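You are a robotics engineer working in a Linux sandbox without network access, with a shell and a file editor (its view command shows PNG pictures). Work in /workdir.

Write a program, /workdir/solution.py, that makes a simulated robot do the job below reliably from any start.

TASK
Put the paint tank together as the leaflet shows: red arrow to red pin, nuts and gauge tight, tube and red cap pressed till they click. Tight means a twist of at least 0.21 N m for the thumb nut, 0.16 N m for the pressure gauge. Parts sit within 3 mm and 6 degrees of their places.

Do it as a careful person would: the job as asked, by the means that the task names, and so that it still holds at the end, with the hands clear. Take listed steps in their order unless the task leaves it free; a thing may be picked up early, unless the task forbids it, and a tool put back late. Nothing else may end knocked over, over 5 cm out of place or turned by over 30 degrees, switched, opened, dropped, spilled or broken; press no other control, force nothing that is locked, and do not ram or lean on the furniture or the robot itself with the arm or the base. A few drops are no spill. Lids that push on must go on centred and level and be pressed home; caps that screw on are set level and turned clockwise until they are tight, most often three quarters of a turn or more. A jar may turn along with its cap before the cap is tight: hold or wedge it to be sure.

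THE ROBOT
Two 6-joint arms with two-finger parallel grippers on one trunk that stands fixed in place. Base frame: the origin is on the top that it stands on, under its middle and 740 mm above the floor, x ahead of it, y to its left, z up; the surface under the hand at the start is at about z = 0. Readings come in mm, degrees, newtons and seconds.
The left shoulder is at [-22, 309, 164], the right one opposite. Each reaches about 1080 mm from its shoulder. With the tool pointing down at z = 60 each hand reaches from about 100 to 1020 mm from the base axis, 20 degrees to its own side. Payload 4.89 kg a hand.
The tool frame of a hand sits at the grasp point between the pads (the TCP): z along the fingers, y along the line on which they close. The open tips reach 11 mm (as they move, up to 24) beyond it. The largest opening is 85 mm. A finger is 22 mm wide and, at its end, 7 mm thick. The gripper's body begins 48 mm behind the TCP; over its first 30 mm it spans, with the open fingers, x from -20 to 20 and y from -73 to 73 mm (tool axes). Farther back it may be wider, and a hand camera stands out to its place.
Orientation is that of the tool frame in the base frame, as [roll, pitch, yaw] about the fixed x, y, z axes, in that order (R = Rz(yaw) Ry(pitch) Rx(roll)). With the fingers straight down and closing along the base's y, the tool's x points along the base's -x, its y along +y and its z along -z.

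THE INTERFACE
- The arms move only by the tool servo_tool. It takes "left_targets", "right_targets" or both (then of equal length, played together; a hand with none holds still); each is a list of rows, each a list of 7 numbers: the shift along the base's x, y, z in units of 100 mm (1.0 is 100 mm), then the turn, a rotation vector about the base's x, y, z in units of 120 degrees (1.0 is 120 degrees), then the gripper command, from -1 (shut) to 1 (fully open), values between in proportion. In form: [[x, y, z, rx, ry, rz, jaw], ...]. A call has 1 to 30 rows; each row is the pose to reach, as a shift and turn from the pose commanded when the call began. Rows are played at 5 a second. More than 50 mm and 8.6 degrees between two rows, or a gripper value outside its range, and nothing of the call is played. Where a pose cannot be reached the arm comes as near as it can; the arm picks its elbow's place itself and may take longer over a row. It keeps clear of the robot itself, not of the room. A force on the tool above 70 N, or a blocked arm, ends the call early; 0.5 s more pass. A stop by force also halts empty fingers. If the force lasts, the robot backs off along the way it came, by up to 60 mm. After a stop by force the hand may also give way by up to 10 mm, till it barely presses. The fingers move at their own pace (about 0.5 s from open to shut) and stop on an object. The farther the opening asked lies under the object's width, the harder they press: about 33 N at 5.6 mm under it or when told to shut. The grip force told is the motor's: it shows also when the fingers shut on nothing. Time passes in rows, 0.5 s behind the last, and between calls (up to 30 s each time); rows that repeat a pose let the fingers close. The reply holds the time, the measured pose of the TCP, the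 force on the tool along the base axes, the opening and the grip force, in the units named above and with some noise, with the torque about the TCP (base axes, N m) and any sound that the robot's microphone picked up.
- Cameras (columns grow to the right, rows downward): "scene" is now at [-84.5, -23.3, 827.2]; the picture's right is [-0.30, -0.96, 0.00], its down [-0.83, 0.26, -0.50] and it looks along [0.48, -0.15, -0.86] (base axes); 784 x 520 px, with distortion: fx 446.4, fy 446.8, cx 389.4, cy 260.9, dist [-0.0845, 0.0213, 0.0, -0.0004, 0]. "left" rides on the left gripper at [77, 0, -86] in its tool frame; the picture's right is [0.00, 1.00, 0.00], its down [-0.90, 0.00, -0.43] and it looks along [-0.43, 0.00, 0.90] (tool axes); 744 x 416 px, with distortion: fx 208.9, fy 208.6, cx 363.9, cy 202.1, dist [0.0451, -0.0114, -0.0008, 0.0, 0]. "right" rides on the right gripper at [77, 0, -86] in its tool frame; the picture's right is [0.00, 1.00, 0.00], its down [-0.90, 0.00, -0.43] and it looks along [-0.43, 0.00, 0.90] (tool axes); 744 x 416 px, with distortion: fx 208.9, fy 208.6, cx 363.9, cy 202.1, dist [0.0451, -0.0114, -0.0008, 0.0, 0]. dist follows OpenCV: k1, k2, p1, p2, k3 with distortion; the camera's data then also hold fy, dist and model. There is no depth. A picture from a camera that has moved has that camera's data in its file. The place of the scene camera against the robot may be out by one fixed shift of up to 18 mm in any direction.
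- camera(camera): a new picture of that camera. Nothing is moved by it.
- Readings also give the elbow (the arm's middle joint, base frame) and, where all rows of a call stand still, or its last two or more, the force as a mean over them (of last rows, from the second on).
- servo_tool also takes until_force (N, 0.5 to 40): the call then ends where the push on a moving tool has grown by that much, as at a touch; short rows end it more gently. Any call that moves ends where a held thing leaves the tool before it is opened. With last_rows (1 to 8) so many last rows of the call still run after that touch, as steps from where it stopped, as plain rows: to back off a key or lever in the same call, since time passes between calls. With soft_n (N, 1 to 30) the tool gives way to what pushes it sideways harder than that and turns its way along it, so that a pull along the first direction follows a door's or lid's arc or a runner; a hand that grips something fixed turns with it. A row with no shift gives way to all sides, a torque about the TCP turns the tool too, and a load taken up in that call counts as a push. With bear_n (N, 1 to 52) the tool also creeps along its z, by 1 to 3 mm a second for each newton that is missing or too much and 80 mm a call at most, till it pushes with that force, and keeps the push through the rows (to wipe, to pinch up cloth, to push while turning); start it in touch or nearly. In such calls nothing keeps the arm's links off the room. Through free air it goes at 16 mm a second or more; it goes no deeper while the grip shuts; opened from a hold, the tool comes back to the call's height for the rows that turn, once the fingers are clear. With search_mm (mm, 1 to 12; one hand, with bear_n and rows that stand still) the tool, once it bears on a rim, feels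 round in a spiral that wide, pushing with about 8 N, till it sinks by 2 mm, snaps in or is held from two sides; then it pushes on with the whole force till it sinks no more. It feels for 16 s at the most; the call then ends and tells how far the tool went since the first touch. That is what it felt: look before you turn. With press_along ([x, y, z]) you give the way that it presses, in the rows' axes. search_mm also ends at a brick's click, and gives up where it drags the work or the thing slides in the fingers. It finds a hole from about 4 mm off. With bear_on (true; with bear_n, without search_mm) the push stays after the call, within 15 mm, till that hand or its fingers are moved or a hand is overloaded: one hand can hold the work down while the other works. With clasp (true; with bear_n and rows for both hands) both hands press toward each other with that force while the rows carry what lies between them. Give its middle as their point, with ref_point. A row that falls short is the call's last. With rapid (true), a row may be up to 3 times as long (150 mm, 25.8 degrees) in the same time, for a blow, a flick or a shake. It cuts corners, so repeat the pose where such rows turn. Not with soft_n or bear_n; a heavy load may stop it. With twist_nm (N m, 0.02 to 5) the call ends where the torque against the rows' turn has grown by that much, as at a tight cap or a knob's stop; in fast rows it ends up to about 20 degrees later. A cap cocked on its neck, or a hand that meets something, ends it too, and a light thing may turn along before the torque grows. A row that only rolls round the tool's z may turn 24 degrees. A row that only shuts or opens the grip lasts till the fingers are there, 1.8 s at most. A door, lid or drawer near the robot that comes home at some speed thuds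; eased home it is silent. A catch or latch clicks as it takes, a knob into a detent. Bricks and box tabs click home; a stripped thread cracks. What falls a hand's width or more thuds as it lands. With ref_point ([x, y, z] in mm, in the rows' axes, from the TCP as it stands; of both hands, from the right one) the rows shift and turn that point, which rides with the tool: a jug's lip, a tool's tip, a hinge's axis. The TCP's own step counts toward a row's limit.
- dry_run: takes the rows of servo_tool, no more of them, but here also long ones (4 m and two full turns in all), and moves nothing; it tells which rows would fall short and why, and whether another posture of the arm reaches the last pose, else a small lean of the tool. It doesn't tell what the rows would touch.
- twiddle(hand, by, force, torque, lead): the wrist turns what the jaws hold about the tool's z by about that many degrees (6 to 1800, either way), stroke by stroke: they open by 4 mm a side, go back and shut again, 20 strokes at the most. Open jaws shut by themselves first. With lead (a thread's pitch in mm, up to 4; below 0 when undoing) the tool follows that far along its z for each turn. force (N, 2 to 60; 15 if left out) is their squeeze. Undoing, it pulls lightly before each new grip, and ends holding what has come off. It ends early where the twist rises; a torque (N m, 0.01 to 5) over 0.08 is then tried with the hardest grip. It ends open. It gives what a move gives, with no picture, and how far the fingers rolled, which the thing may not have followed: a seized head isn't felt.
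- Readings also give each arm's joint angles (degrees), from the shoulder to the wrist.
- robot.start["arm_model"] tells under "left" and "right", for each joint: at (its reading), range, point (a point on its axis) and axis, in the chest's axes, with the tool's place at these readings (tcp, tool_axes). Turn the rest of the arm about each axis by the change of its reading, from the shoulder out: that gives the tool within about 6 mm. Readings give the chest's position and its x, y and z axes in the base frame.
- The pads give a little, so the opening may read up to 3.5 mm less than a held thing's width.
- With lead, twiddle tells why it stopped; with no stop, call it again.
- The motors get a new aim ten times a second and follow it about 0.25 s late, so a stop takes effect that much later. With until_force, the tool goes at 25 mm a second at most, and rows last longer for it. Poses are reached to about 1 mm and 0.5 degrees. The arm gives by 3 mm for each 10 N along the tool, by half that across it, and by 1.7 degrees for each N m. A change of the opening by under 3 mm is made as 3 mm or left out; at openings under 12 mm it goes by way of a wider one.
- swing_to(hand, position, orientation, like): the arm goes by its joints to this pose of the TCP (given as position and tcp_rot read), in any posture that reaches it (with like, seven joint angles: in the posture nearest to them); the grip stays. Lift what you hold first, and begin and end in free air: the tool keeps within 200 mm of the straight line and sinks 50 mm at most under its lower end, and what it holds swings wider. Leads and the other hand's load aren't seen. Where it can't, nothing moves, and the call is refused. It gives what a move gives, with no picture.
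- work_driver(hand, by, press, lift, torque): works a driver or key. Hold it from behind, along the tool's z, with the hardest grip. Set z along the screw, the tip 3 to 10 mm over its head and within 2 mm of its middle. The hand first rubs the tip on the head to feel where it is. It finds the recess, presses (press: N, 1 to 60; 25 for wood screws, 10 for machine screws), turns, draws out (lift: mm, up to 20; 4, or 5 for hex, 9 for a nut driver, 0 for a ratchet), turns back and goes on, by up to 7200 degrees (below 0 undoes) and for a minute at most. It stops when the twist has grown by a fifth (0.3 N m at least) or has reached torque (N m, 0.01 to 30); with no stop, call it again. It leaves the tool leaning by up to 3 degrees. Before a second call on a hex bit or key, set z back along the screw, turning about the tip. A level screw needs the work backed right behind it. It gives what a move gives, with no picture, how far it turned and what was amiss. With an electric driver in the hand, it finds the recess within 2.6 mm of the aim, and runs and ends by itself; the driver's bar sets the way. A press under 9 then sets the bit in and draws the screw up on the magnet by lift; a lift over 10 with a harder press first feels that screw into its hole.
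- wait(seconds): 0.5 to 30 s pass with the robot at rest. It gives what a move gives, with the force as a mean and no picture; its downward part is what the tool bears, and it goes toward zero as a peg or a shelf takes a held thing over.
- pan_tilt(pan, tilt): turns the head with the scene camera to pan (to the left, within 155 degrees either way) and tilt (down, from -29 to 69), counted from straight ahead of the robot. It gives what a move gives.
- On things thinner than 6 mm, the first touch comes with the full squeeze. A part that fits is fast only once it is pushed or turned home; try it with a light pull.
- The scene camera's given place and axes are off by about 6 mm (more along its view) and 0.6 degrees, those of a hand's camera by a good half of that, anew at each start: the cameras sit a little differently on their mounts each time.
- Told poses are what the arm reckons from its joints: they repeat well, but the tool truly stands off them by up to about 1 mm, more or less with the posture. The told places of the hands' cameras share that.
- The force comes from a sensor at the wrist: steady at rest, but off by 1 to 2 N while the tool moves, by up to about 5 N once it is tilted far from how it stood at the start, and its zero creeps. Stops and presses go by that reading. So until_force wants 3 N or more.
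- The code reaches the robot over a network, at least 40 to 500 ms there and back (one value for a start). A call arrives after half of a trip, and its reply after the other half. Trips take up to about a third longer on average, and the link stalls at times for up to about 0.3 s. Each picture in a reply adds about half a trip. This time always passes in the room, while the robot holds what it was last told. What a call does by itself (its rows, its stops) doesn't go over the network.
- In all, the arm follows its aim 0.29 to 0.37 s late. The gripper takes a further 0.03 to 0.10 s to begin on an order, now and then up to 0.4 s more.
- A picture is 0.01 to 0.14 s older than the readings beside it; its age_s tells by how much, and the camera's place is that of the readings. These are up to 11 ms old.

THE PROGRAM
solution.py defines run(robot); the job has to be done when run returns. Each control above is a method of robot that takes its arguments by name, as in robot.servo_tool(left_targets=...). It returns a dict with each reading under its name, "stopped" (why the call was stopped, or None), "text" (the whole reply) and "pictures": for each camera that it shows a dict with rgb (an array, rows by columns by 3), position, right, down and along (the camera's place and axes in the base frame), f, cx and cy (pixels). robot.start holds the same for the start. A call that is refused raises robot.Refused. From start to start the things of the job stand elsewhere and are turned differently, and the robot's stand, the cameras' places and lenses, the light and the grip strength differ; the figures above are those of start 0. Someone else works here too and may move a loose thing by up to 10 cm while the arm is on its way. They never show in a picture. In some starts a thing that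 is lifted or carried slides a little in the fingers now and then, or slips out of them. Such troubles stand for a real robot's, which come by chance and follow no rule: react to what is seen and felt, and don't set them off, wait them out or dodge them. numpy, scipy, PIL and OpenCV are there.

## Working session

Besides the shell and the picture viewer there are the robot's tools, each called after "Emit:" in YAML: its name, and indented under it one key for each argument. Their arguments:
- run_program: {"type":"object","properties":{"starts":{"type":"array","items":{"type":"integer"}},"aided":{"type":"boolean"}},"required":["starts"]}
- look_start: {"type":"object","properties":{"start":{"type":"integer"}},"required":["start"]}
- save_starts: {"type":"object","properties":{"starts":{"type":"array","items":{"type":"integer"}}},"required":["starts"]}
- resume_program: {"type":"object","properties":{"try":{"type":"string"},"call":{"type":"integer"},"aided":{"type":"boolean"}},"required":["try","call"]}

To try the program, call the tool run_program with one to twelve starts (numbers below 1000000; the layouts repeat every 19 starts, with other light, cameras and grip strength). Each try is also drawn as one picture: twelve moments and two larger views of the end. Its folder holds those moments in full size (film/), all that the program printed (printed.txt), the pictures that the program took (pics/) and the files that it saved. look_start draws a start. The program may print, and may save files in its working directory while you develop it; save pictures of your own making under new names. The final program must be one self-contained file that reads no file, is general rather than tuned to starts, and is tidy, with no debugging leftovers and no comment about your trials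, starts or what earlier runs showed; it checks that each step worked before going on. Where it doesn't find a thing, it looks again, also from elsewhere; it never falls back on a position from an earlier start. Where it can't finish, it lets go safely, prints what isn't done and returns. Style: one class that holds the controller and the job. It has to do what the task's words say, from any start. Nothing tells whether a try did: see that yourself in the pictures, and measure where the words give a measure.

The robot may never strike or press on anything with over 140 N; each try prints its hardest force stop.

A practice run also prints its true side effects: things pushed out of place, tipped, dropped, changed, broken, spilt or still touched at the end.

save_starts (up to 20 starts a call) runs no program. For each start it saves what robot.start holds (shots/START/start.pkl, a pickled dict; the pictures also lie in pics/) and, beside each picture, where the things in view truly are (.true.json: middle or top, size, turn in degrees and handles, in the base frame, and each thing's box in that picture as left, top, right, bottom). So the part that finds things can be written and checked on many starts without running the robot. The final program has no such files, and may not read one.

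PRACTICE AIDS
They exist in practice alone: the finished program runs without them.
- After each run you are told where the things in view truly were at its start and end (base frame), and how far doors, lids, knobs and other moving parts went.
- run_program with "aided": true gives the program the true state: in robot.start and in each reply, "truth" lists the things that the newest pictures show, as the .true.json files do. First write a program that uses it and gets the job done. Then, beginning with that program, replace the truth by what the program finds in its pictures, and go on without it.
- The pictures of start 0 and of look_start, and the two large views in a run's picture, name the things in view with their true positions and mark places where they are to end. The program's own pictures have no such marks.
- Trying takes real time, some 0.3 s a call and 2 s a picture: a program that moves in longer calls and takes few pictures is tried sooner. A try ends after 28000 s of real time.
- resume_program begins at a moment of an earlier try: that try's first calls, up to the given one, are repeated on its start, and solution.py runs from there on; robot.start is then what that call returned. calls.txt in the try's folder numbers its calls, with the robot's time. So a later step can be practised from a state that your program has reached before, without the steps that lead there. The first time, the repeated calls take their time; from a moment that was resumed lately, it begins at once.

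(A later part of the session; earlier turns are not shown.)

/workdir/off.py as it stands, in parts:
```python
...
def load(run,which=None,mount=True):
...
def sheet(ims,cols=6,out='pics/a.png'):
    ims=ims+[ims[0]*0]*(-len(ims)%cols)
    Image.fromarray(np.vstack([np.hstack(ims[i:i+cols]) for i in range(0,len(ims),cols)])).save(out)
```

```bash
cd /workdir; cat src/4_survey.py devlog.py off.py lg.sh brief.py ed.py
```

```text
    # ------------------------------------------------------------------ finding the things

    def find_wall(self, views):
        """The y of the side wall, where the grey top meets the warmer wall on the tank's right."""
        x, y = np.meshgrid(np.arange(150, 700, 12.0), self.tank.place[1] - np.arange(150, 700, 3.0))
        points = np.dstack([x, y, 0 * x])
        score = sum(self.contrast(view, "warm", points, np.array([0, 7.0, 0])).mean(1)
                    for view in views)
        return y[np.argmax(score), 0] if score.max() > 0.35 else None

    def find_leaflet(self, views):
        """The leaflet on its sloping stand behind the tank, by the edges of the white sheet."""
        half, share = LEAFLET_WIDTH / 2, np.linspace(0.03, 0.9, 10)[:, None]
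        flank = share * (LEAFLET_DEPTH, 0, LEAFLET_HEIGHT)
        points = np.vstack([np.linspace((0, -half + 8, 3), (0, half - 8, 3), 24),
                            flank + (0, half, 3), flank + (0, -half, 3)])
        gaps = np.repeat([(-1.0, 0, 0), (0, 1, 0), (0, -1, 0)], (24, 10, 10), 0)
        best = np.array([self.tank.place[0] + 230, self.tank.place[1], 0.0])
        for spans, steps in (((130, 200, 6), (8, 10, 3)), ((10, 12, 3), (2, 2, 1))):
            poses = best + np.stack(np.meshgrid(*(np.arange(-a, a + 1, b) for a, b
                                                  in zip(spans, steps))), -1).reshape(-1, 3)
            axes = np.swapaxes(spin("z", poses[:, 2:]), 1, 2)
            moved = (poses * (1, 1, 0))[:, None] + points @ axes
            score = sum(self.contrast(view, "light", moved, gaps @ axes * max(steps[0], 4)).mean(1)
                        for view in views)
            best = poses[np.argmax(score)]
        return Thing("leaflet", best * (1, 1, 0), best[2]) if score.max() > 0.5 else None

    def search(self, kind, views, middle, span, behind=()):
        """The places where views agree that a thing of a kind stands, the surest first."""
        sightings = [(place, score) for view in views
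                     for place, score in self.scan(view, RINGS[kind], middle, span, behind)
                     if score > LEAST_SCORE[kind] and self.on_table(place)]
        places = []
        while sightings:
            votes = [sum(s for q, s in sightings if apart(p, q) < 10) for p, _ in sightings]
            best = sightings[np.argmax(votes)][0]
            places.append(np.mean([q for q, _ in sightings if apart(best, q) < 10], 0))
            sightings = [(q, s) for q, s in sightings if apart(best, q) > 22]
        return places

    def on_table(self, place):
        """Whether a place lies on the free part of the top."""
        return (min(apart(place, base) for base in (*self.base.values(), (0, 0))) > 80
                and (self.wall is None or place[1] > self.wall)
                and (self.leaflet is None or self.leaflet_gap(place * (1, 1, 0)) > 0))

    def find_mark(self, views, place, out, z):
        """The angle round a place at which a red mark shows, or None."""
        angles = np.arange(0, 360, 1.0)
        redness = np.zeros(len(angles))
        for view in views:
            pixels = self.project(view, place + polar(out, angles[:, None], z))
            red = (self.sample(view.red, pixels) - self.sample(view.warm, pixels)).mean(1)
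            red = np.convolve(np.r_[red[-1], red, red[0]], np.ones(3) / 3, "valid")
            redness += np.maximum(red - np.median(red), 0) * self.sample(view.free, pixels).min(1)
        if redness.max() < 0.25:
            return None
        near = (np.abs(wrap(angles - angles[np.argmax(redness)])) < 16) & (redness > redness.max() / 2)
        return bearing(polar(redness[near], angles[near]).sum(0))

    def measure(self, item, views, guesses, slack):
        """A thing's pose near the guess that the views bear out best, or None if there is none."""
        behind = [other for other in self.things + [self.held] if other not in (item, None)
                  and (item.kind, other.kind) != ("liner", "tank") and item is not self.held]
        best, most = None, 0.55
        for guess in guesses:
            pose, support = self.fit(views, DETAILS[item.kind], guess, slack, behind)
            if support > most and apart(pose, guess) < 8:
                best, most = pose, support + 0.02
        return best

    def locate(self, item, views, span):
        """Finds a standing thing again within a span of where it was; true if it shows."""
        mark = {"tank": (BOLT_CIRCLE, np.linspace(FLANGE_Z, PIN_Z, 6)),
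                "cover": (ARROW_CIRCLE + np.linspace(-5, 5, 5), PLATE)}.get(item.kind)
        others = [other for other in self.things if other.kind == item.kind and other is not item]
        guesses = [(*item.place, item.yaw, 0, 0)]
        for place in self.search(item.kind, views, item.place, span)[:4]:
            yaw = self.find_mark(views, place, *mark) if mark else item.yaw
            if yaw is not None and all(apart(place, other.place) > 15 for other in others):
                guesses.insert(-1, (*place, yaw, 0, 0))
        pose = self.measure(item, views, guesses, (3, 3, 0, 2 * bool(mark), 0, 0))
        if pose is not None:
            item.place, item.yaw = pose[:3], pose[3]
            self.place_block()
        return pose is not None

    def place_block(self):
        """Puts the block that holds the gauge and the tube where those two are."""
        gauge, tube = self.loose("gauge"), self.loose("tube")
        if gauge and tube and abs(apart(gauge[0].place, tube[0].place) - BLOCK_PITCH) < 10:
            self.block.yaw = bearing(tube[0].place - gauge[0].place)
        if tube:
            self.block.place = tube[0].place * (1, 1, 0) - polar(BLOCK_PITCH / 2, self.block.yaw)

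    def loose(self, kind):
        return [item for item in self.things if item.kind == kind and item.spot is None]

    def fitted(self, kind):
        return [item for item in self.things if item.kind == kind and item.spot is not None]

    def on_tank(self, spot, z):
        return self.tank.place + polar(spot[0], self.tank.yaw + spot[1], z)

    def follow_tank(self, views, span=20):
        """Finds the tank again, by its cover once that is on; true if it shows."""
        guide = (self.fitted("cover") or [self.tank])[0]
        if not self.locate(guide, views, span):
            return False
        self.tank.place, self.tank.yaw = guide.place * (1, 1, 0), guide.yaw
        for item in self.things:
            if item.spot is not None:
                item.place, item.yaw = self.on_tank(item.spot, item.place[2]), guide.yaw
        return True

    def look_from(self, point, yaw):
        """A picture from the clear pose that is nearest to the one wished for."""
        steps = (0, -40, 40, -90, 90)
        options = np.array([(x, y, z, turn) for x in steps for y in steps for z in (0, 60)
                            for turn in (0, -15, 15, -30, 30)])
        points = point + options[:, :3]
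        axes = np.array([tool_axes(yaw + turn) for turn in options[:, 3]])
        room = self.clearance(self.solve(points, axes))
        best = np.argmax(np.minimum(room, 20) - 0.1 * np.linalg.norm(options, axis=1))
        if room[best] < 5:
            raise Setback("the arm has no room for a look")
        self.travel(points[best], axes[best])
        return self.look()

    def tour(self):
        """Pictures of the whole top, from above the tank and from both of its sides."""
        side = self.wall - self.tank.place[1] + 220
        self.set_fingers(OPEN)
        views = []
        for x, y, z, yaw in ((45, 0, 260, 0), (100, 150, 340, 0), (0, 25, 400, 90),
                             (-60, 230, 340, 180), (-45, 0, 260, 180), (0, side, 340, 180),
                             (0, -25, 400, -90), (130, side, 340, 0)):
            try:
                views.append(self.look_from(self.tank.place + (x, y, z), yaw))
            except Setback as trouble:
                print(f"a view is left out: {trouble}")
        return views

    def park(self):
        """Takes the hand up and out of the way."""
        inward = 0 if self.hand == "left" else 130
        self.travel(self.base[self.hand] * (1, 1, 0) + (330, inward, 450), tool_axes(0))

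    def calibrate(self, views):
        """Finds how the hand's camera sits on its mount, from views of the tank at several yaws."""
        self.mount[self.hand] = np.zeros(6)
        marks = [(view, self.project(view, place + FLANGE_Z * UP)) for view in views
                 for place in self.search("tank", [view], self.tank.place, 40)[:1]]
        if len(marks) < 3:
            raise Setback("the hand's camera doesn't see the tank")

        def misses(values):
            self.mount[self.hand] = values[2:]
            return np.concatenate([self.project(view, np.r_[values[:2], FLANGE_Z]) - pixel
                                   for view, pixel in marks] + [values[2:5] / 4, values[5:] / 0.5])

        rough = least_squares(misses, np.r_[self.tank.place[:2], np.zeros(6)], loss="soft_l1").x
        self.mount[self.hand], self.tank.place = rough[2:], np.r_[rough[:2], 0]
        pin = self.find_mark(views, self.tank.place, BOLT_CIRCLE, np.linspace(FLANGE_Z, PIN_Z, 6))
        if pin is None:
            raise Setback("the red pin is not to be seen")
        pose, support = self.fit(views, DETAILS["tank"], (*self.tank.place, pin, 0, 0),
                                 (5, 5, 0, 3, 0, 0), mount=self.hand)
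        if support < 0.5:
            raise Setback("the views of the tank disagree")
        self.tank.place, self.tank.yaw = pose[:3], pose[3]

    def seated(self, item, views):
        """The pose of a part in its seat, or None if the views don't show it there."""
        seat = SEATS[item.kind]
        guesses = [(*self.on_tank(item.spot, z), self.tank.yaw, 0, 0) for z in {seat.rest, seat.home}]
        slack = (3, 3, 2, 2 * (item.kind == "cover"), 2, 2) if item.kind in WIDE else (0.3, 0.3, 4, 0, 0, 0)
        return self.measure(item, views, guesses, slack)

    def take_stock(self, views):
        """Finds all parts that are still to be fitted; the one in turn may be in its seat."""
        kind, spot = self.steps[0]
        self.things = [self.tank] + [item for item in self.things if item.spot is not None
                                     and (item.kind, item.spot) != (kind, spot)]
        item = Thing(kind, self.on_tank(spot, SEATS[kind].rest), self.tank.yaw, spot)
        if self.seated(item, views) is not None:
            self.things.append(item)
        for kind in ("liner", "cover", "gasket", "tube", "gauge", "nut", "cap"):
            missing = sum(step[0] == kind for step in STEPS) - len(self.fitted(kind))
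            middle = np.array([*self.tank.place[:2], REST.get(kind, 0.0)])
            for place in self.search(kind, views, middle, 420, self.things) if missing else ():
                item = Thing(kind, place)
                if len(self.loose(kind)) < missing and self.locate(item, views, 12):
                    self.things.append(item)
        self.place_block()
        self.things.append(self.block)

    def survey(self):
        """Finds the tank and the room round it, sets up the hand's camera, and takes stock."""
        views = [self.view(*named) for named in self.robot.start["pictures"].items()]
        self.tank = Thing("tank", self.search("tank", views, np.array([400.0, -100, 0]), 550)[0])
        self.block = Thing("block", (0, 0, 0))
        self.things = [self.tank]
        self.wall, self.leaflet = self.find_wall(views), self.find_leaflet(views)
        self.hand = "left"
        self.park()
        self.hand = "right"
        views = self.tour()
        self.calibrate(views)
        self.wall, self.leaflet = self.find_wall(views), self.find_leaflet(views)
        self.take_stock(views)

wrap=lambda d:(d+180)%360-180
import pickle, os, time, traceback, copy, cv2, numpy as np
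def instrument(job, robot, trace=('pick','bring','insert','release','inspect','screw','press','recover','sight_tank','take_stock','regard','locate')):
    """saves every view with its readings, for offline work, and prints a trace"""
    np.set_printoptions(precision=1,suppress=True,linewidth=220)
    os.makedirs('views',exist_ok=True); n=[0]; old=job.view; calls=[0]
    log=open('log.txt','w')
    def say(*a): print(*a,file=log,flush=True)
    job.say=say
    def state(): return copy.deepcopy({k:(v if k not in('things','tank','block','leaflet','held') else None) for k,v in vars(job).items() if not callable(v) and k not in('robot','reply')})
    def th(t): return t and dict(vars(t))
    def view(camera,picture):
        v=old(camera,picture)
        r={k:x for k,x in job.reply.items() if k not in('pictures','arm_model')}
        p={k:x for k,x in picture.items() if k!='rgb'}; p['png']=cv2.imencode('.png',picture['rgb'])[1]
        who=[f.name for f in traceback.extract_stack() if f.filename.endswith('solution.py')]
        pickle.dump(dict(camera=camera,picture=p,reply=r,state=state(),who=who,things=[th(t) for t in job.things],held=th(job.held),leaflet=th(job.leaflet),truth=last.get('truth'),call=calls[0]),open('views/%03d.pkl'%n[0],'wb')); v.n=n[0]
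        t=last.get('truth'); t=t.get('things',[]) if isinstance(t,dict) else t or []
        k=job.held.kind if job.held else job.steps[0][0] if job.steps else 'tank'
        say('      view',n[0],'call',calls[0],who[-3:-1],[(x['name'][-5:],x['centre'][:2],x['foot_top_z'][0],x['yaw'],x['tilt']) for x in t if 'paint tank' in x['name'] or (k in x['name'] and (k!='nut' or np.hypot(*(np.array(x['centre'][:2])-r['right_position'][:2]))<60))])
        n[0]+=1
        return v
    last={}
    class Wrap:
        def __getattr__(s,a):
            f=getattr(robot,a)
            if a in('start','Refused'): return f
            def g(**k):
                r=f(**k); calls[0]+=1
                if a=='camera': last['truth']=r.get('truth'); return r
                extra=[l[:150] for l in r['text'].split('\n') if l and not l.startswith(('left_','right_','left joints','right joints','chest','head','time_s','hardest press','stops so far'))]
                if extra: say('      call',calls[0],a,r['time_s'],r['right_position'],'F',r['right_ft_force'],'w',r['right_grip_width'],[e.replace('the force on the tool changed by as much as was asked','TOUCH').split('; the commanded')[0] for e in extra])
                return r
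            return g
    job.robot=Wrap(); job.view=view
    def hook(name):
        f=getattr(job,name)
        def g(*a,**k):
            tag=[getattr(x,'kind',x) for x in a if isinstance(x,(tuple,str,float,int)) or hasattr(x,'kind')]
            h0=job.held and job.held_pose()
            if name not in('regard','locate','release','sight_tank','bring'): say('%s %s call %d t %.0f'%(name,tag,calls[0],job.reply['time_s']))
            try: r=f(*a,**k)
            except Exception as e: say('   !!',name,repr(e)); raise
            if name=='regard': say('   regard',h0[:3],'->',wrap(job.held_pose()-h0))
            if name=='locate' and len(a[1])==1: say('   locate',a[0].kind,r,a[0].place,round(a[0].yaw,1))
            if name=='inspect': say('   inspect',r,'off',None if r is None else np.array(r[:2])-job.on_tank(a[0].spot,0)[:2])
            if name=='pick': say('   hold lean %.0f'%np.degrees(np.arcsin(-job.hold[1][2,0])),'w',job.width(),job.posture())
            if name=='insert': say('   foot',job.held_pose(),job.reading('ft_force'))
            if name=='take_stock': say('  ',[(t.kind,*t.place[:2].round().astype(int).tolist()) for t in job.things])
            return r
        setattr(job,name,g)
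    for name in trace:
        if hasattr(job,name): hook(name)
    pickle.dump({k:x for k,x in robot.start.items() if k!='pictures'},open('views/start.pkl','wb'))
import pickle, json, numpy as np, cv2
from types import SimpleNamespace as NS
from PIL import Image
import core
from core import *
def job(s):
    d=pickle.load(open(f'shots/{s}/start.pkl','rb')); return PaintTankJob(NS(start=d,Refused=Exception))
def truth(s):
    th={}
    for c in ['scene','left','right']:
        for t in json.load(open(f'shots/{s}/pics/000_{c}.true.json'))['things']: th[(t['name'],tuple(t['centre']))]=t
    return list(th.values())
import glob
def mk(d):
    if d is None: return None
    t=Thing(d['kind'],d['place'],d['yaw']); vars(t).update(d); return t
def restore(J,d):
    J.reply=d['reply']; vars(J).update(copy.deepcopy(d['state'])); J.things=[mk(copy.deepcopy(t)) for t in d['things']]; J.held=mk(copy.deepcopy(d['held'])); J.leaflet=mk(d['leaflet'])
    J.tank=next((t for t in J.things if t.kind=='tank'),None); J.block=next((t for t in J.things if t.kind=='block'),Thing('block',(0,0,0)))
import copy
def load(run,which=None,mount=True):
    J=PaintTankJob(NS(start=pickle.load(open(f'{run}/views/start.pkl','rb')),Refused=Exception)); V=[]
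    for i,f in enumerate(sorted(glob.glob(f'{run}/views/[0-9]*.pkl'))):
        if which is not None and i not in which: continue
        d=pickle.load(open(f,'rb')); p=d['picture']; p['rgb']=cv2.imdecode(p['png'],1)
        J.reply=d['reply']
        if mount and 'state' in d: restore(J,d)
        v=J.view(d['camera'],p); v.rgb=p['rgb']; v.d=d; v.n=i; V.append(v)
    return J,V
def raw(run,which,cols=2):
    J,V=load(run,which); sheet([cv2.putText(v.rgb.copy(),str(v.n),(5,20),0,.7,(0,255,0),2) for v in V],cols)
def things(V):
    out={}
    for v in V:
        t=v.d['truth']
        for x in (t.get('things',[]) if isinstance(t,dict) else t or []): out[(x['name'],tuple(x['centre']))]=x
    return list(out.values())
def draw(J,v,rings,pose,zoom=3,half=None,reach=1.5):
    pose=np.array(pose,float); c=J.project(v,pose[:3]+UP*rings[0].top)
    P=[J.project(v,pose[:3]+J.outline(r,(v.origin-pose[:3])@stance(pose))[0]@stance(pose).T) for r in rings]
    half=half or int(np.abs(np.vstack(P)-c).max()+10); zoom=330/(2*half)
    M=np.array([[zoom,0,165-zoom*c[0]],[0,zoom,165-zoom*c[1]]])
    im=cv2.warpAffine((255*(v.rgb/255.)**.7).astype(np.uint8),M,(330,330),flags=cv2.INTER_CUBIC)
    for u in np.vstack(P):
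        cv2.circle(im,tuple(np.round((M@[*u,1])*16).astype(int).tolist()),12,(0,255,0),-1,cv2.LINE_AA,4)
    cv2.putText(im,str(getattr(v,'n','')),(3,14),0,.5,(0,255,255))
    return im
def sheet(ims,cols=6,out='pics/a.png'):
    ims=ims+[ims[0]*0]*(-len(ims)%cols)
    Image.fromarray(np.vstack([np.hstack(ims[i:i+cols]) for i in range(0,len(ims),cols)])).save(out)
#!/bin/bash
# lg.sh run [from] [to]: compact log
grep -v "'tour'" runs/$1/log.txt | grep -v -E "\['(hardest press|stops so far)[^']*'\]" | sed -E "s/'(hardest press|stops so far)[^']*', //; s/np.float64//g; s/\.0([],)])/\1/g; s/stopped in row [0-9]* \(right hand\): //; s/servo_tool //; s/'install', //; s/, \(' tank'/ (T/; s/  */ /g; s/'//g" | grep -v -e "^release" -e "pick\] " | sed -n "${2:-1},${3:-999}p" | cut -c1-${4:-150}
import sys,re
# brief.py run...: one line per part
for run in sys.argv[1:]:
    print('==',run); line=''; n=0
    for l in open(f'/workdir/runs/{run}/log.txt'):
        l=re.sub(r'np.float64|\'| +(?= )','',l.strip())
        if l.startswith('pick'): print(line); line=l.split(',')[0][6:]+' '+l.split(']')[-1].replace(' call ','c').split(' t')[0]
        elif l.startswith('hold'): line+=' lean'+l.split()[2]+' w'+l.split()[4]
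        elif l.startswith('regard'):
            d=[float(x) for x in l.split('->')[1].strip(' []').split()]
            if max(map(abs,d[:3]))>1.2 or max(map(abs,d[4:]))>1: line+=' R(%s)'%' '.join('%.1f'%x for x in d[:3]+(d[4:] if max(map(abs,d[4:]))>1 else []))
        elif 'TOUCH' in l: line+='.'
        elif l.startswith('foot'): line+=' foot'+l.split('[')[1].split()[2]
        elif l.startswith('inspect') and ' off ' in l: line+=' z%s off%s'%(l.split('[')[1].split()[2],l.split('off')[1])
        elif l.startswith('!!') and l.split()[1] in('pick','bring','insert','inspect','press','screw','recover'): line+=' !!'+l.split('Setback')[-1][:45]
        elif l.startswith('locate') and 'False' in l: line+=' [no %s]'%l.split()[1]
        elif l.startswith('call') and ('heard' in l or 'leant' in l or 'limit' in l): line+=' <%s c%s>'%(re.search(r'heard: \w+|\w+ leant|limit at \d+',l).group(0),l.split()[1])
        elif l.startswith('call') and 'twiddle' in l: line+=' tw'+''.join(re.findall(r'rolled: (\d+)',l))+('T' if 'rose to' in l else '')
    print(line)
def sub(f,*pairs):
    f='/workdir/src/'+f; s=open(f).read()
    for a,b in pairs:
        assert a in s,(f,a)
        s=s.replace(a,b)
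    open(f,'w').write(s)
def cut(f,a,b,new):
    f='/workdir/src/'+f; s=open(f).read(); i=s.index(a); j=s.index(b,i) if b else len(s); open(f,'w').write(s[:i]+new+s[j:])
```

```bash
cd /workdir; python brief.py 018_start1 018_start2 018_start3 018_start5; ls runs
```

```text
== 018_start1

liner c28 lean0 w5.0 foot31.5 z12.6 off [ 1.2 -1.3]
gasket c53 !!(the gasket has left the fingers)
gasket c92 lean0 w11.9 foot119.6 z112.4 off [ 0.6 -0.4]
cover c116 lean0 w24.1. foot120.7 z119.7 off [-0. -0.1]
nut c141 lean10 w28.1............ foot132.8 z130.8 off [-0.1 1. ]
nut c220 lean-0 w27.7............ foot133.8 z133. off [-0.1 0.6]
nut c298 lean10 w27.7.... foot133.4 z131.6 off [0. 0.1]
nut c336 lean10 w27.7................... !!("the nut doesnt go into its seat")... foot133.8 z131.7 off [-0.1 1.7]
gauge c469 lean-30 w41.8.... foot141.3 z141.5 off [0.2 0.2]
tube c507 lean-40 w17.6 R(0.1 -0.0 -12.2) foot32.2 z22. off [-0. 0.1]. <heard: snap c539>
cap c540 lean-40 w27.4. foot149.4 z148.1 off [ 0. -0.1]. <heard: snap c572>
== 018_start2

liner c28 lean0 w4.8 foot30.9 z11.3 off [-0.3 1.1]
gasket c53 lean-0 w12.0 foot118.7 z111.2 off [0.2 0.2]
cover c77 lean-1 w23.9. foot120. z118.7 off [-0.1 -0.3]
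nut c102 lean-0 w28.1..... foot133.6 z129.6 off [ 0. -0.2]
nut c145 lean0 w27.1.............. foot134.5 z129.9 off [ 0. -0.1]
nut c233 lean10 w28.1 <heard: thud c244> !!(the nut has left the fingers)
nut c273 lean9 w27.6 R(-0.0 0.1 1.6)................... !!("the nut doesnt go into its seat")................... !!("the nut doesnt go into its seat").................... !!("the nut doesnt go into its seat")................... !!("the nut doesnt go into its seat")
== 018_start3

liner c28 lean0 w4.0 R(0.5 -1.4 0.1) foot31.8 z12.4 off [-0.2 -0.8]
gasket c53 !!(the fingers missed the gasket)
gasket c89 lean0 w12.0 foot118.2 z112. off [-0.1 -0.2]
cover c113 lean0 w23.9. foot120.9 z120. off [-0. -0.]
nut c138 lean-10 w26.9 R(0.0 -0.0 1.3). foot134.4 z131.9 off [ 0.1 -0.2]
nut c161 lean-0 w27.3..... foot134.1 z132.3 off [0. 0.4]
nut c204 lean0 w27.9.... foot133.7 z132.2 off [ 0.1 -0.1]
nut c242 lean-0 w27.5..... foot134. z131.5 off [-0.1 0.5]
gauge c286 lean-20 w42.0. foot143. z141.5 off [0.2 0.2]
tube c338 lean-30 w18.1 R(0.1 -0.0 -1.3) foot32.2 z23. off [-0. 0.2]. <heard: snap c369>
cap c370 lean-10 w27.5. foot148.2 z148.5 off [ 0. -0.]. <heard: snap c401>
== 018_start5

liner c28 lean0 w4.3 foot30. z12. off [-0.4 0.1]
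gasket c53 !!(no clear path for the arm)
gasket c83 !!(no clear path for the arm)
gasket c113 !!(no clear path for the arm)
gasket c143 !!(no clear path for the arm)
gasket c173 !!(no clear path for the arm)
002_start0
003_start0
004_start0
005_start0
006_start0
007_start0
008_start0
009_start0
010_start0
011_start0
012_start0
013_start0
014_start0
015_start1
015_start13
015_start2
015_start6
016_start1
016_start2
017_start0
018_start1
018_start2
018_start3
018_start5
```

```bash
cd /workdir; grep -n "^pick\|^insert" runs/018_start2/log.txt | head -30; ./lg.sh 018_start2 1 999 170 | grep -n "" | sed -n '45,125p'
```

```text
14:pick ['liner', (0, 0)] call 28 t 46
22:insert [(0, 0), np.float64(110.02187540711469)] call 42 t 72
30:pick ['gasket', (0, 0)] call 53 t 97
38:insert [(0, 0), np.float64(469.8757341032318)] call 67 t 120
46:pick ['cover', (0, 0)] call 77 t 134
54:insert [(0, 0), np.float64(-179.8186053781459)] call 91 t 154
63:pick ['nut', (79.0, 45.0)] call 102 t 173
71:insert [(79.0, 45.0), np.float64(-89.90356889915083)] call 116 t 196
93:pick ['nut', (79.0, 225.0)] call 145 t 226
101:insert [(79.0, 225.0), np.float64(-79.92483538085256)] call 159 t 246
150:pick ['nut', (79.0, 135.0)] call 233 t 320
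170:pick ['nut', (79.0, 135.0)] call 273 t 384
178:insert [(79.0, 135.0), np.float64(-89.7178090029216)] call 287 t 413
240:insert [(79.0, 135.0), np.float64(-89.81138294404212)] call 387 t 512
302:insert [(79.0, 135.0), np.float64(-89.7758673910362)] call 487 t 608
365:insert [(79.0, 135.0), np.float64(-89.92020696305039)] call 587 t 703
45: regard [ 328. -245.8 165.1] -> [ 0.4 0. 0.1 0.1 -0.1 -0. ]
46: call 95 161.8 [329.1, -244.9, 152.3] F [-0.2, 0.1, -4] w 23.9 [TOUCH]
47: foot [ 329.1 -244.9 120. -179.9 -0. 0.1] [-0.2 0.1 -4. ]
48:inspect [cover, (80), 85] call 98 t 166
49: view 25 call 102 [do_step, inspect] [(cover, [330, -245], 120, -90, 0) (T, [328, -245], 0, -90, 0)]
50: locate cover True [ 329.4 -245.2 120. ] -179.9
51: inspect [ 329.4 -245.5 118.7 -180. -0.3 -0. ] off [-0.1 -0.3]
52:pick [nut, (79, 45)] call 102 t 173
53: locate nut True [264.8 -4.3 0. ] 0.0
54: view 27 call 111 [pick, regard] [(b nut, [265, -4], 0, -1, 0) (T, [328, -245], 0, -90, 0)]
55: regard [264.9 -4.4 0. ] -> [-0. -0. -0. 0. 0. 0.]
56: hold lean -0 w 28.1 [ 46.9 7.8 125.3 133. 90.1 -2.9]
57: view 28 call 115 [bring, sight_tank] [(b nut, [376, -244], 275, -51, 0) (T, [328, -245], 0, -90, 0)]
58: locate cover True [ 329.7 -245. 120. ] -179.9
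59:insert [(79, 45), (-89.90356889915083)] call 116 t 196
60: view 29 call 118 [check_slide, regard] [(b nut, [275, -301], 166, -51, 0) (T, [328, -245], 0, -90, 0)]
61: regard [ 273.8 -301.1 166.1] -> [-0. -0.1 1.1 0. 0. 0. ]
62: call 120 201.0 [274, -301, 168.2] F [0.4, 0, 0.9] w 28.1 [TOUCH]
63: view 30 call 123 [check_slide, regard] [(b nut, [275, -301], 146, -51, 0) (T, [328, -245], 0, -90, 0)]
64: regard [ 274. -301. 147.4] -> [ 0. -0. -1. 0. -0. 0.]
65: call 125 205.9 [275.5, -300.8, 168] F [0.4, 0.3, 0.8] w 28.1 [TOUCH]
66: view 31 call 128 [check_slide, regard] [(b nut, [275, -300], 147, -51, 0) (T, [328, -245], 0, -90, 0)]
67: regard [ 275. -300.5 147.2] -> [ 0. 0.1 -0.2 0. 0. 0. ]
68: call 130 211.1 [274.4, -300.4, 168.1] F [0.1, 0.3, 0.7] w 28.1 [TOUCH]
69: view 32 call 133 [check_slide, regard] [(b nut, [275, -300], 147, -51, 1) (T, [328, -245], 0, -90, 0)]
70: regard [ 274.8 -300.4 147.2] -> [-0. 0. -0. 0. -0. -0.]
71: call 135 216.0 [272.9, -299.4, 168] F [0.4, 0.3, 0.4] w 28.1 [TOUCH]
72: view 33 call 138 [check_slide, regard] [(b nut, [274, -300], 147, -51, 1) (T, [328, -245], 0, -90, 0)]
73: regard [ 273.5 -299.8 147.1] -> [-0. -0. -0.1 0. 0. 0. ]
74: call 140 221.6 [271.9, -301.1, 160.5] F [-0.1, 0, 0.3] w 28.1 [TOUCH]
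75: foot [ 272.1 -301.1 133.6 -90.1 0.1 0.3] [-0.1 0. 0.3]
76:screw [nut] call 142 t 224
77:inspect [nut, 27.5, 44] call 142 t 224
78: view 34 call 145 [<lambda>, inspect] [(b nut, [272, -301], 133, -51, 0) (T, [328, -245], 0, -90, 0)]
79: locate cover True [ 329.7 -245.1 120. ] -179.9
80: inspect [ 274. -301.2 129.6 -179.9 0. 0. ] off [ 0. -0.2]
81:pick [nut, (79, 225)] call 145 t 226
82: locate nut True [ 498.9 -174. 0. ] 0.0
83: view 36 call 154 [pick, regard] [(b nut, [468, -225], 0, 163, 0), (b nut, [499, -173], 0, -34, 1), (b nut, [451, -171], 0, 81, 0) (T, [328, -245], 0, -90, 0)]
84: regard [ 499.1 -173.8 -0. ] -> [-0.4 0.2 0. 0. 0. 0. ]
85: hold lean 0 w 27.1 [ 14. 12.6 119.3 132.2 90.3 44. ]
86: view 37 call 158 [bring, sight_tank] [(b nut, [373, -237], 275, 5, 1) (T, [328, -245], 0, -90, 0)]
87: locate cover True [ 329.5 -244.9 120. ] -179.7
88:insert [(79, 225), (-79.92483538085256)] call 159 t 246
89: view 38 call 161 [check_slide, regard] [(b nut, [385, -188], 166, 6, 1) (T, [328, -245], 0, -90, 0)]
90: regard [ 384.7 -188.3 165.6] -> [ 0. -0.1 0.8 0. 0. -0. ]
91: call 163 250.7 [386.1, -188.5, 168.4] F [0.3, -0.2, 0.2] w 27.1 [TOUCH]
92: view 39 call 166 [check_slide, regard] [(b nut, [386, -188], 147, 6, 1) (T, [328, -245], 0, -90, 0)]
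93: regard [ 385. -188.4 147. ] -> [ 0. -0. 0.7 0. 0. -0. ]
94: call 168 255.5 [387, -188.6, 168.5] F [0.6, 0.2, 0.4] w 27.1 [TOUCH]
95: view 40 call 171 [check_slide, regard] [(b nut, [387, -189], 146, 6, 1) (T, [328, -245], 0, -90, 0)]
96: regard [ 386.1 -189.1 146.4] -> [ 0. -0. 0.6 0. 0. -0. ]
97: call 173 260.4 [386.6, -187.6, 168.4] F [0.7, 0, 0.2] w 27.1 [TOUCH]
98: view 41 call 176 [check_slide, regard] [(b nut, [386, -187], 146, 7, 1) (T, [328, -245], 0, -90, 0)]
99: regard [ 385.8 -187.5 147.4] -> [-0. 0. -0.7 0. -0. 0. ]
100: call 178 265.3 [385.5, -187.8, 168.4] F [0.4, 0.2, 0.5] w 26.9 [TOUCH]
101: view 42 call 181 [check_slide, regard] [(b nut, [385, -188], 146, 6, 2) (T, [328, -245], 0, -90, 0)]
102: regard [ 384.5 -188. 146.5] -> [ 0. -0. 0.7 0. 0. -0. ]
103: call 183 270.2 [384.7, -188.7, 167.5] F [0, 0.1, 0.3] w 26.9 [TOUCH]
104: view 43 call 186 [check_slide, regard] [(b nut, [385, -189], 145, 7, 2) (T, [328, -245], 0, -90, 0)]
105: regard [ 383.8 -188.9 146.8] -> [ 0. -0. -0.1 0. 0. -0. ]
106: call 188 275.2 [385.2, -190, 168.3] F [0.3, 0, 0.8] w 26.9 [TOUCH]
107: view 44 call 191 [check_slide, regard] [(b nut, [385, -190], 145, 7, 2) (T, [328, -245], 0, -90, 0)]
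108: regard [ 384.2 -189.9 146.9] -> [-0. 0. 0.3 -0. 0. 0. ]
109: call 193 280.2 [386.6, -189.6, 168.3] F [0.2, -0.1, 0.5] w 26.9 [TOUCH]
110: view 45 call 196 [check_slide, regard] [(b nut, [387, -189], 145, 7, 2) (T, [328, -245], 0, -90, 0)]
111: regard [ 385.9 -189.5 146.9] -> [ 0. -0. 0.1 0. -0. 0. ]
112: call 198 285.0 [388.9, -188.2, 168.2] F [0.2, 0.2, 0.4] w 26.9 [TOUCH]
113: view 46 call 201 [check_slide, regard] [(b nut, [388, -188], 145, 7, 2) (T, [328, -245], 0, -90, 0)]
114: regard [ 387.4 -188.4 147.1] -> [-0. 0. -0.4 0. 0. -0. ]
115: call 203 290.0 [387.3, -187.3, 168.1] F [0.8, -0.1, 0.4] w 26.9 [TOUCH]
116: view 47 call 206 [check_slide, regard] [(b nut, [387, -187], 145, 7, 2) (T, [328, -245], 0, -90, 0)]
117: regard [ 386.4 -187.4 146.8] -> [ 0. -0. -0.2 0. 0. 0. ]
118: call 208 294.9 [386.5, -186.6, 168.3] F [0.6, 0.1, 0.3] w 26.9 [TOUCH]
119: view 48 call 211 [check_slide, regard] [(b nut, [387, -186], 146, 7, 2) (T, [328, -245], 0, -90, 0)]
120: regard [ 385.6 -186.7 146.8] -> [ 0. -0. 0.4 0. 0. -0. ]
121: call 213 299.8 [385.5, -186.1, 168.4] F [0.4, 0.2, 0.8] w 26.9 [TOUCH]
122: view 49 call 216 [check_slide, regard] [(b nut, [386, -186], 146, 7, 2) (T, [328, -245], 0, -90, 0)]
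123: regard [ 384.7 -186.1 147.3] -> [ 0. -0.1 -0.2 0. -0. 0. ]
124: call 218 304.6 [384, -186.4, 168.4] F [0.6, -0.1, 0.5] w 26.9 [TOUCH]
125: view 50 call 221 [check_slide, regard] [(b nut, [385, -187], 145, 7, 2) (T, [328, -245], 0, -90, 0)]
```

```bash
cd /workdir; cat > /tmp/a.py <<'E'
from off import *
J,V=load('runs/018_start2',[25,28,29,34,37,38])
ims=[]
for v in V:
    im=(255*(v.rgb/255.)**.8).astype(np.uint8)
    ims.append(cv2.resize(im[20:330,150:590],None,fx=1.5,fy=1.5,interpolation=cv2.INTER_CUBIC))
sheet(ims,2)
E
PYTHONPATH=. python /tmp/a.py
```

```text
Traceback (most recent call last):
  File "/tmp/a.py", line 1, in <module>
    from off import *
  File "/workdir/off.py", line 1, in <module>
    import pickle, json, numpy as np, cv2
ModuleNotFoundError: No module named 'cv2'
```

View /workdir/pics/a.png

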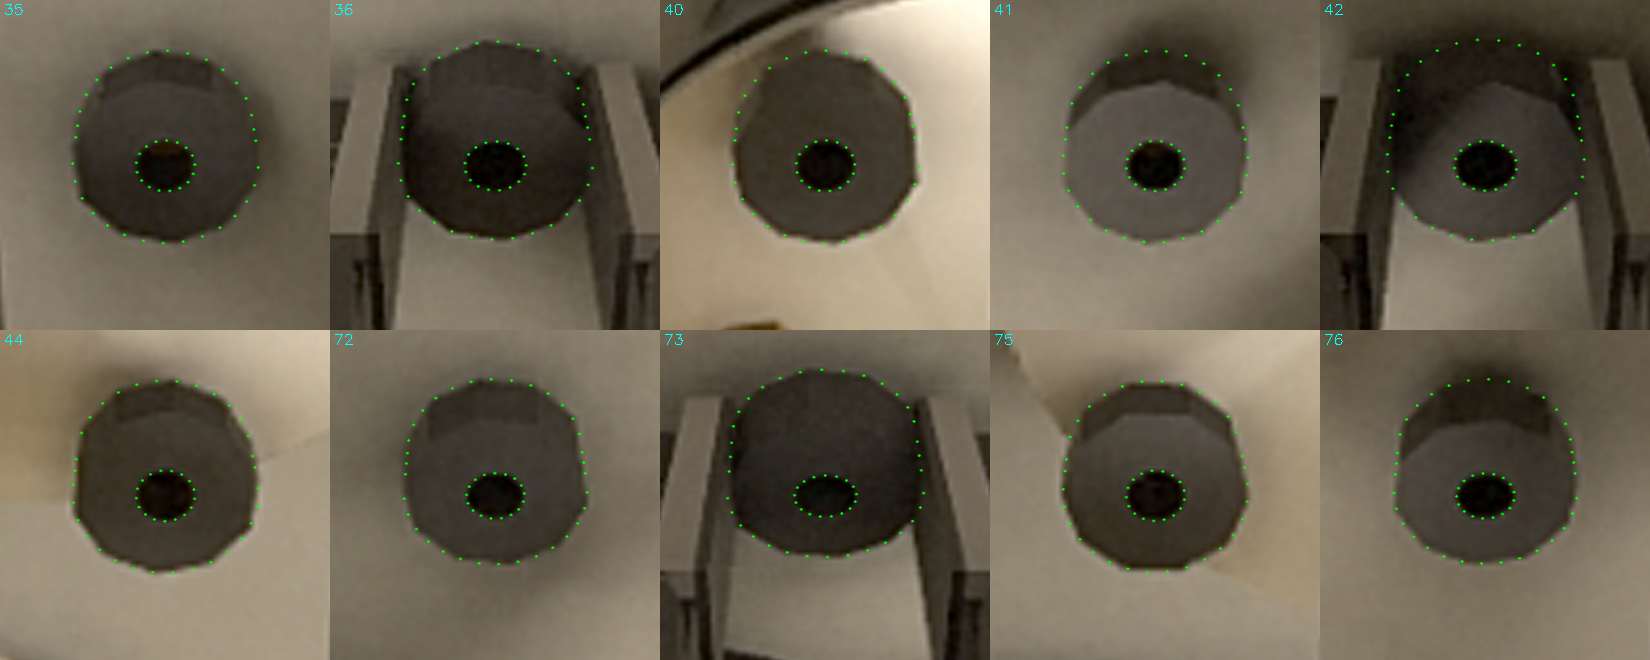

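```bash
cd /workdir; echo $PYTHONPATH; python - < /tmp/a.py
```

```text
(no output)
```

View /workdir/pics/a.png

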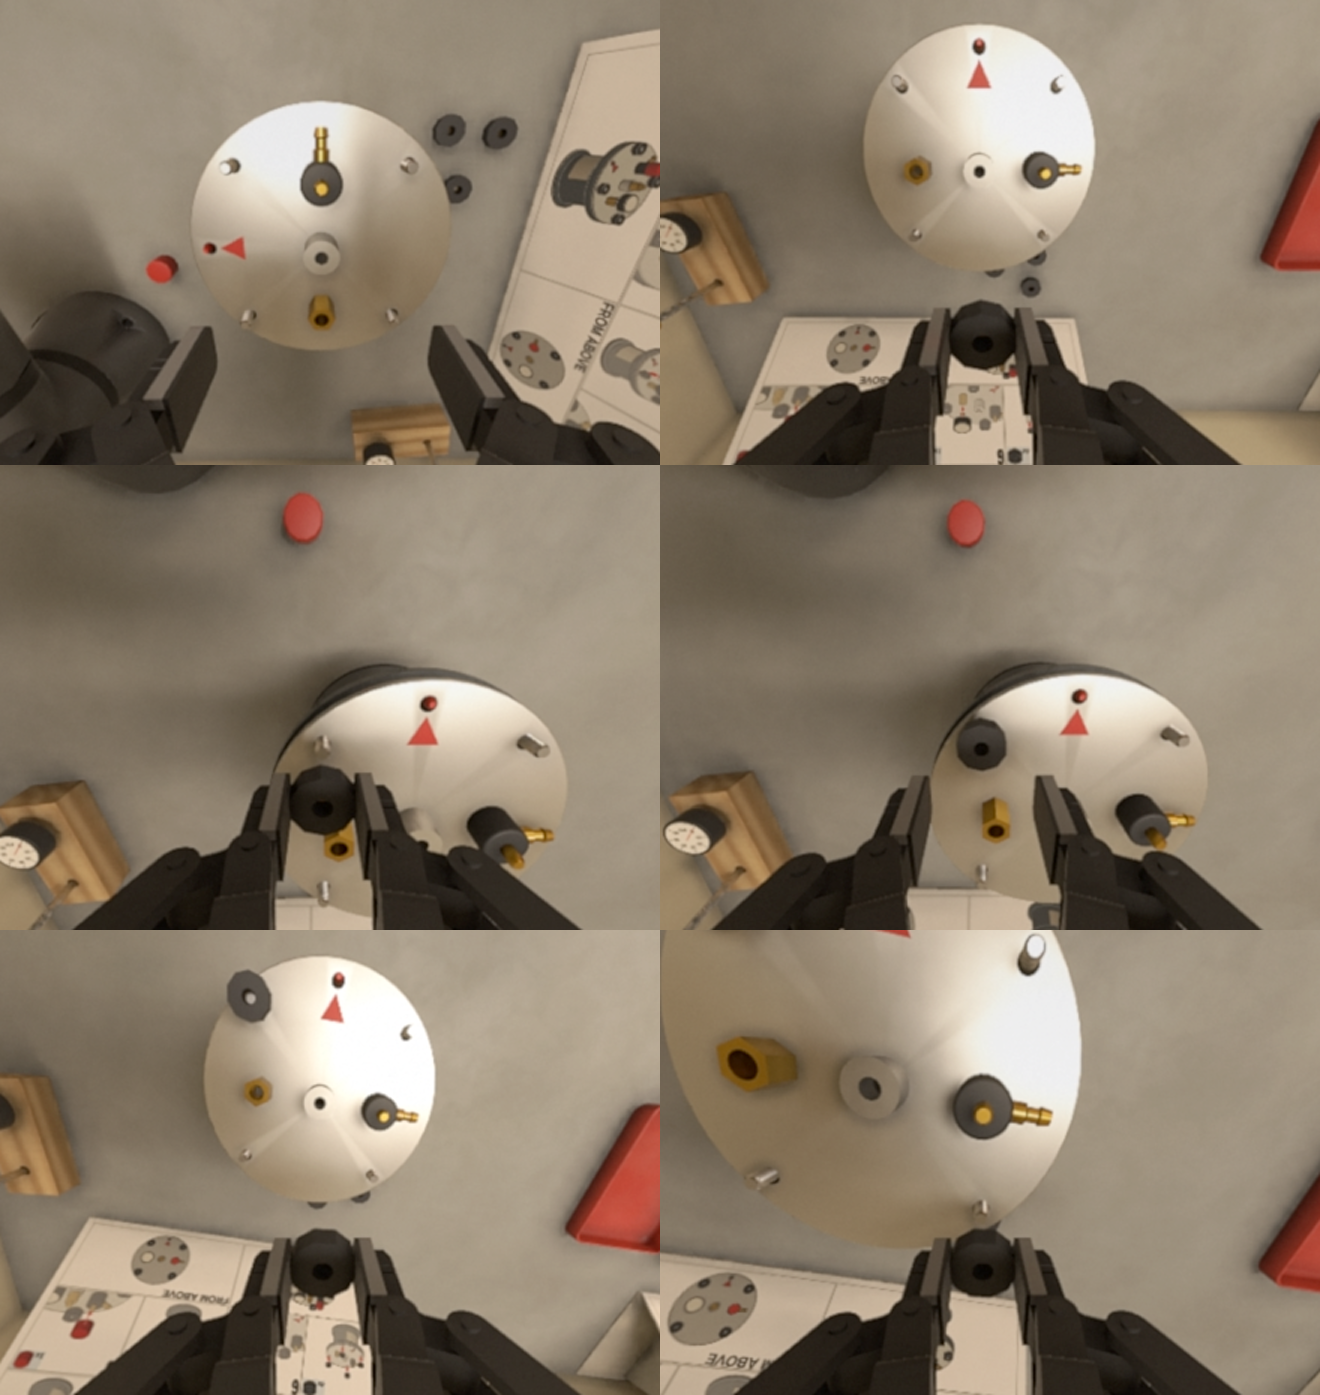

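```bash
cd /workdir; grep -rn "search_mm" --include=*.py . | head; grep -rn -i -A3 "search\|spiral\|felt" runs/0{07,08,09,10,11,12}_start0/printed.txt | cut -c1-420 | head -30; grep -h "search_mm" runs/*/calls.txt | cut -c1-250 | sort -u | head
```

```text
./runs/008_start0/solution.py:12:        b.shift(h,(0,0,0),hold=5,bear_n=10,search_mm=4); b.show(h,'search'); b.truth('cover',cam=h)
./runs/009_start0/solution.py:9:    b.shift(h,(0,0,0),hold=5,bear_n=6,search_mm=3); b.show(h,'search'); nut()
./runs/011_start0/solution.py:15:    b.shift(h,(0,0,0),hold=5,bear_n=6,search_mm=3,press_along=[0,0,-1]); b.show(h,'search'); b.truth('gauge',cam='left')
./runs/012_start0/solution.py:16:        b.shift(h,(0,0,0),hold=5,bear_n=4,search_mm=3,press_along=[0,0,-1]); b.show(h,'search'); b.truth('tube',cam='left')
./runs/010_start0/solution.py:9:    b.shift(h,(0,0,0),hold=5,bear_n=6,search_mm=3); b.show(h,'search'); nut()
./runs/013_start0/solution.py:18:        b.shift(h,(0,0,0),hold=5,bear_n=4,search_mm=3,press_along=[0,0,-1]); b.show(h,'search'); b.truth('tube',cam=h)
./runs/013_start0/solution.py:31:    b.shift(h,(0,0,0),hold=5,bear_n=8,search_mm=3,press_along=[0,0,-1]); b.show(h,'search'); b.truth('cap',cam=h)
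runs/009_start0/printed.txt:1:search t 118.8 [272.3, -87.7, 136.2] [-179.5, 0.0, 179.8] F [-1.5, -0.8, 6.8] T [-0.34, -0.01, -0.03] w 85.6 1.3 ['heard: thud']
runs/009_start0/printed.txt-2-turn 90 t 120.9 [272.4, -84.8, 135.9] [179.5, -0.1, 90.5] F [-0.4, 9.6, 4.7] T [-0.02, -0.19, 0.54] w 86.0 2.2 []
runs/009_start0/printed.txt-3-turn 90 t 122.9 [272.1, -87.8, 135.3] [179.6, -0.1, -0.3] F [0.4, -0.3, 5.0] T [-0.22, 0.02, 0.04] w 86.0 1.5 []
runs/009_start0/printed.txt-4-twiddle t 183.2 [268.8, -91.6, 150.7] [179.8, -0.5, -20.9] F [0.2, -0.6, -0.2] T [0.06, 0.01, -0.01] w 14.4 0.1 ['fingers rolled: 920.0', 'strokes: 6']
--
runs/010_start0/printed.txt:2:search t 110.1 [271.7, -88.8, 161.1] [179.9, 0.1, 179.9] F [0.3, -0.7, 1.6] T [0.01, -0.02, 0.01] w 27.6 32.5 ['the left tool went since the first touch: [-0.1, -1.7, -7.4]']
runs/010_start0/printed.txt-3-   TRUE {'name': 'thumb nut', 'centre': [272.0, -89.0, 141.0], 'size': [28.0, 27.0, 16.0], 'yaw': -12.0, 'tilt': 0, 'foot_top_z': [133.0, 149.0]}
runs/010_start0/printed.txt-4-turn 90 t 112.2 [272.1, -88.3, 160.8] [179.7, 0.0, 89.8] F [1.1, 3.2, 5.5] T [0.07, 0.05, 0.04] w 27.6 32.8 []
runs/010_start0/printed.txt-5-   TRUE {'name': 'thumb nut', 'centre': [272.0, -89.0, 141.0], 'size': [28.0, 27.0, 16.0], 'yaw': -102.0, 'tilt': 0, 'foot_top_z': [133.0, 149.0]}
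--
runs/011_start0/printed.txt:8:search t 313.4 [327.3, -186.9, 181.6] [179.7, -21.2, -90.6] F [-3.4, 9.2, 7.9] T [0.29, 0.22, -0.02] w 41.6 32.4 ['the right tool went since the first touch: [-0.3, -1.7, -0.3]']
runs/011_start0/printed.txt-9-   TRUE pressure gauge [327.0, -191.0, 161.0] -114.0 0 [143.0, 180.0]
runs/011_start0/printed.txt-10-   TRUE pressure gauge [327.0, -191.0, 162.0] -114.0 0 [143.0, 180.0]
runs/011_start0/printed.txt-11-twiddle t 397.0 [326.6, -192.2, 184.9] [179.3, 0.1, 151.1] F [0.1, 0.5, 0.5] T [-0.07, 0.03, 0.01] w 61.2 0.1 ['fingers rolled: 1070.0', 'strokes: 8', 'stopped: the twist at the wrist rose to the torque asked for']
```

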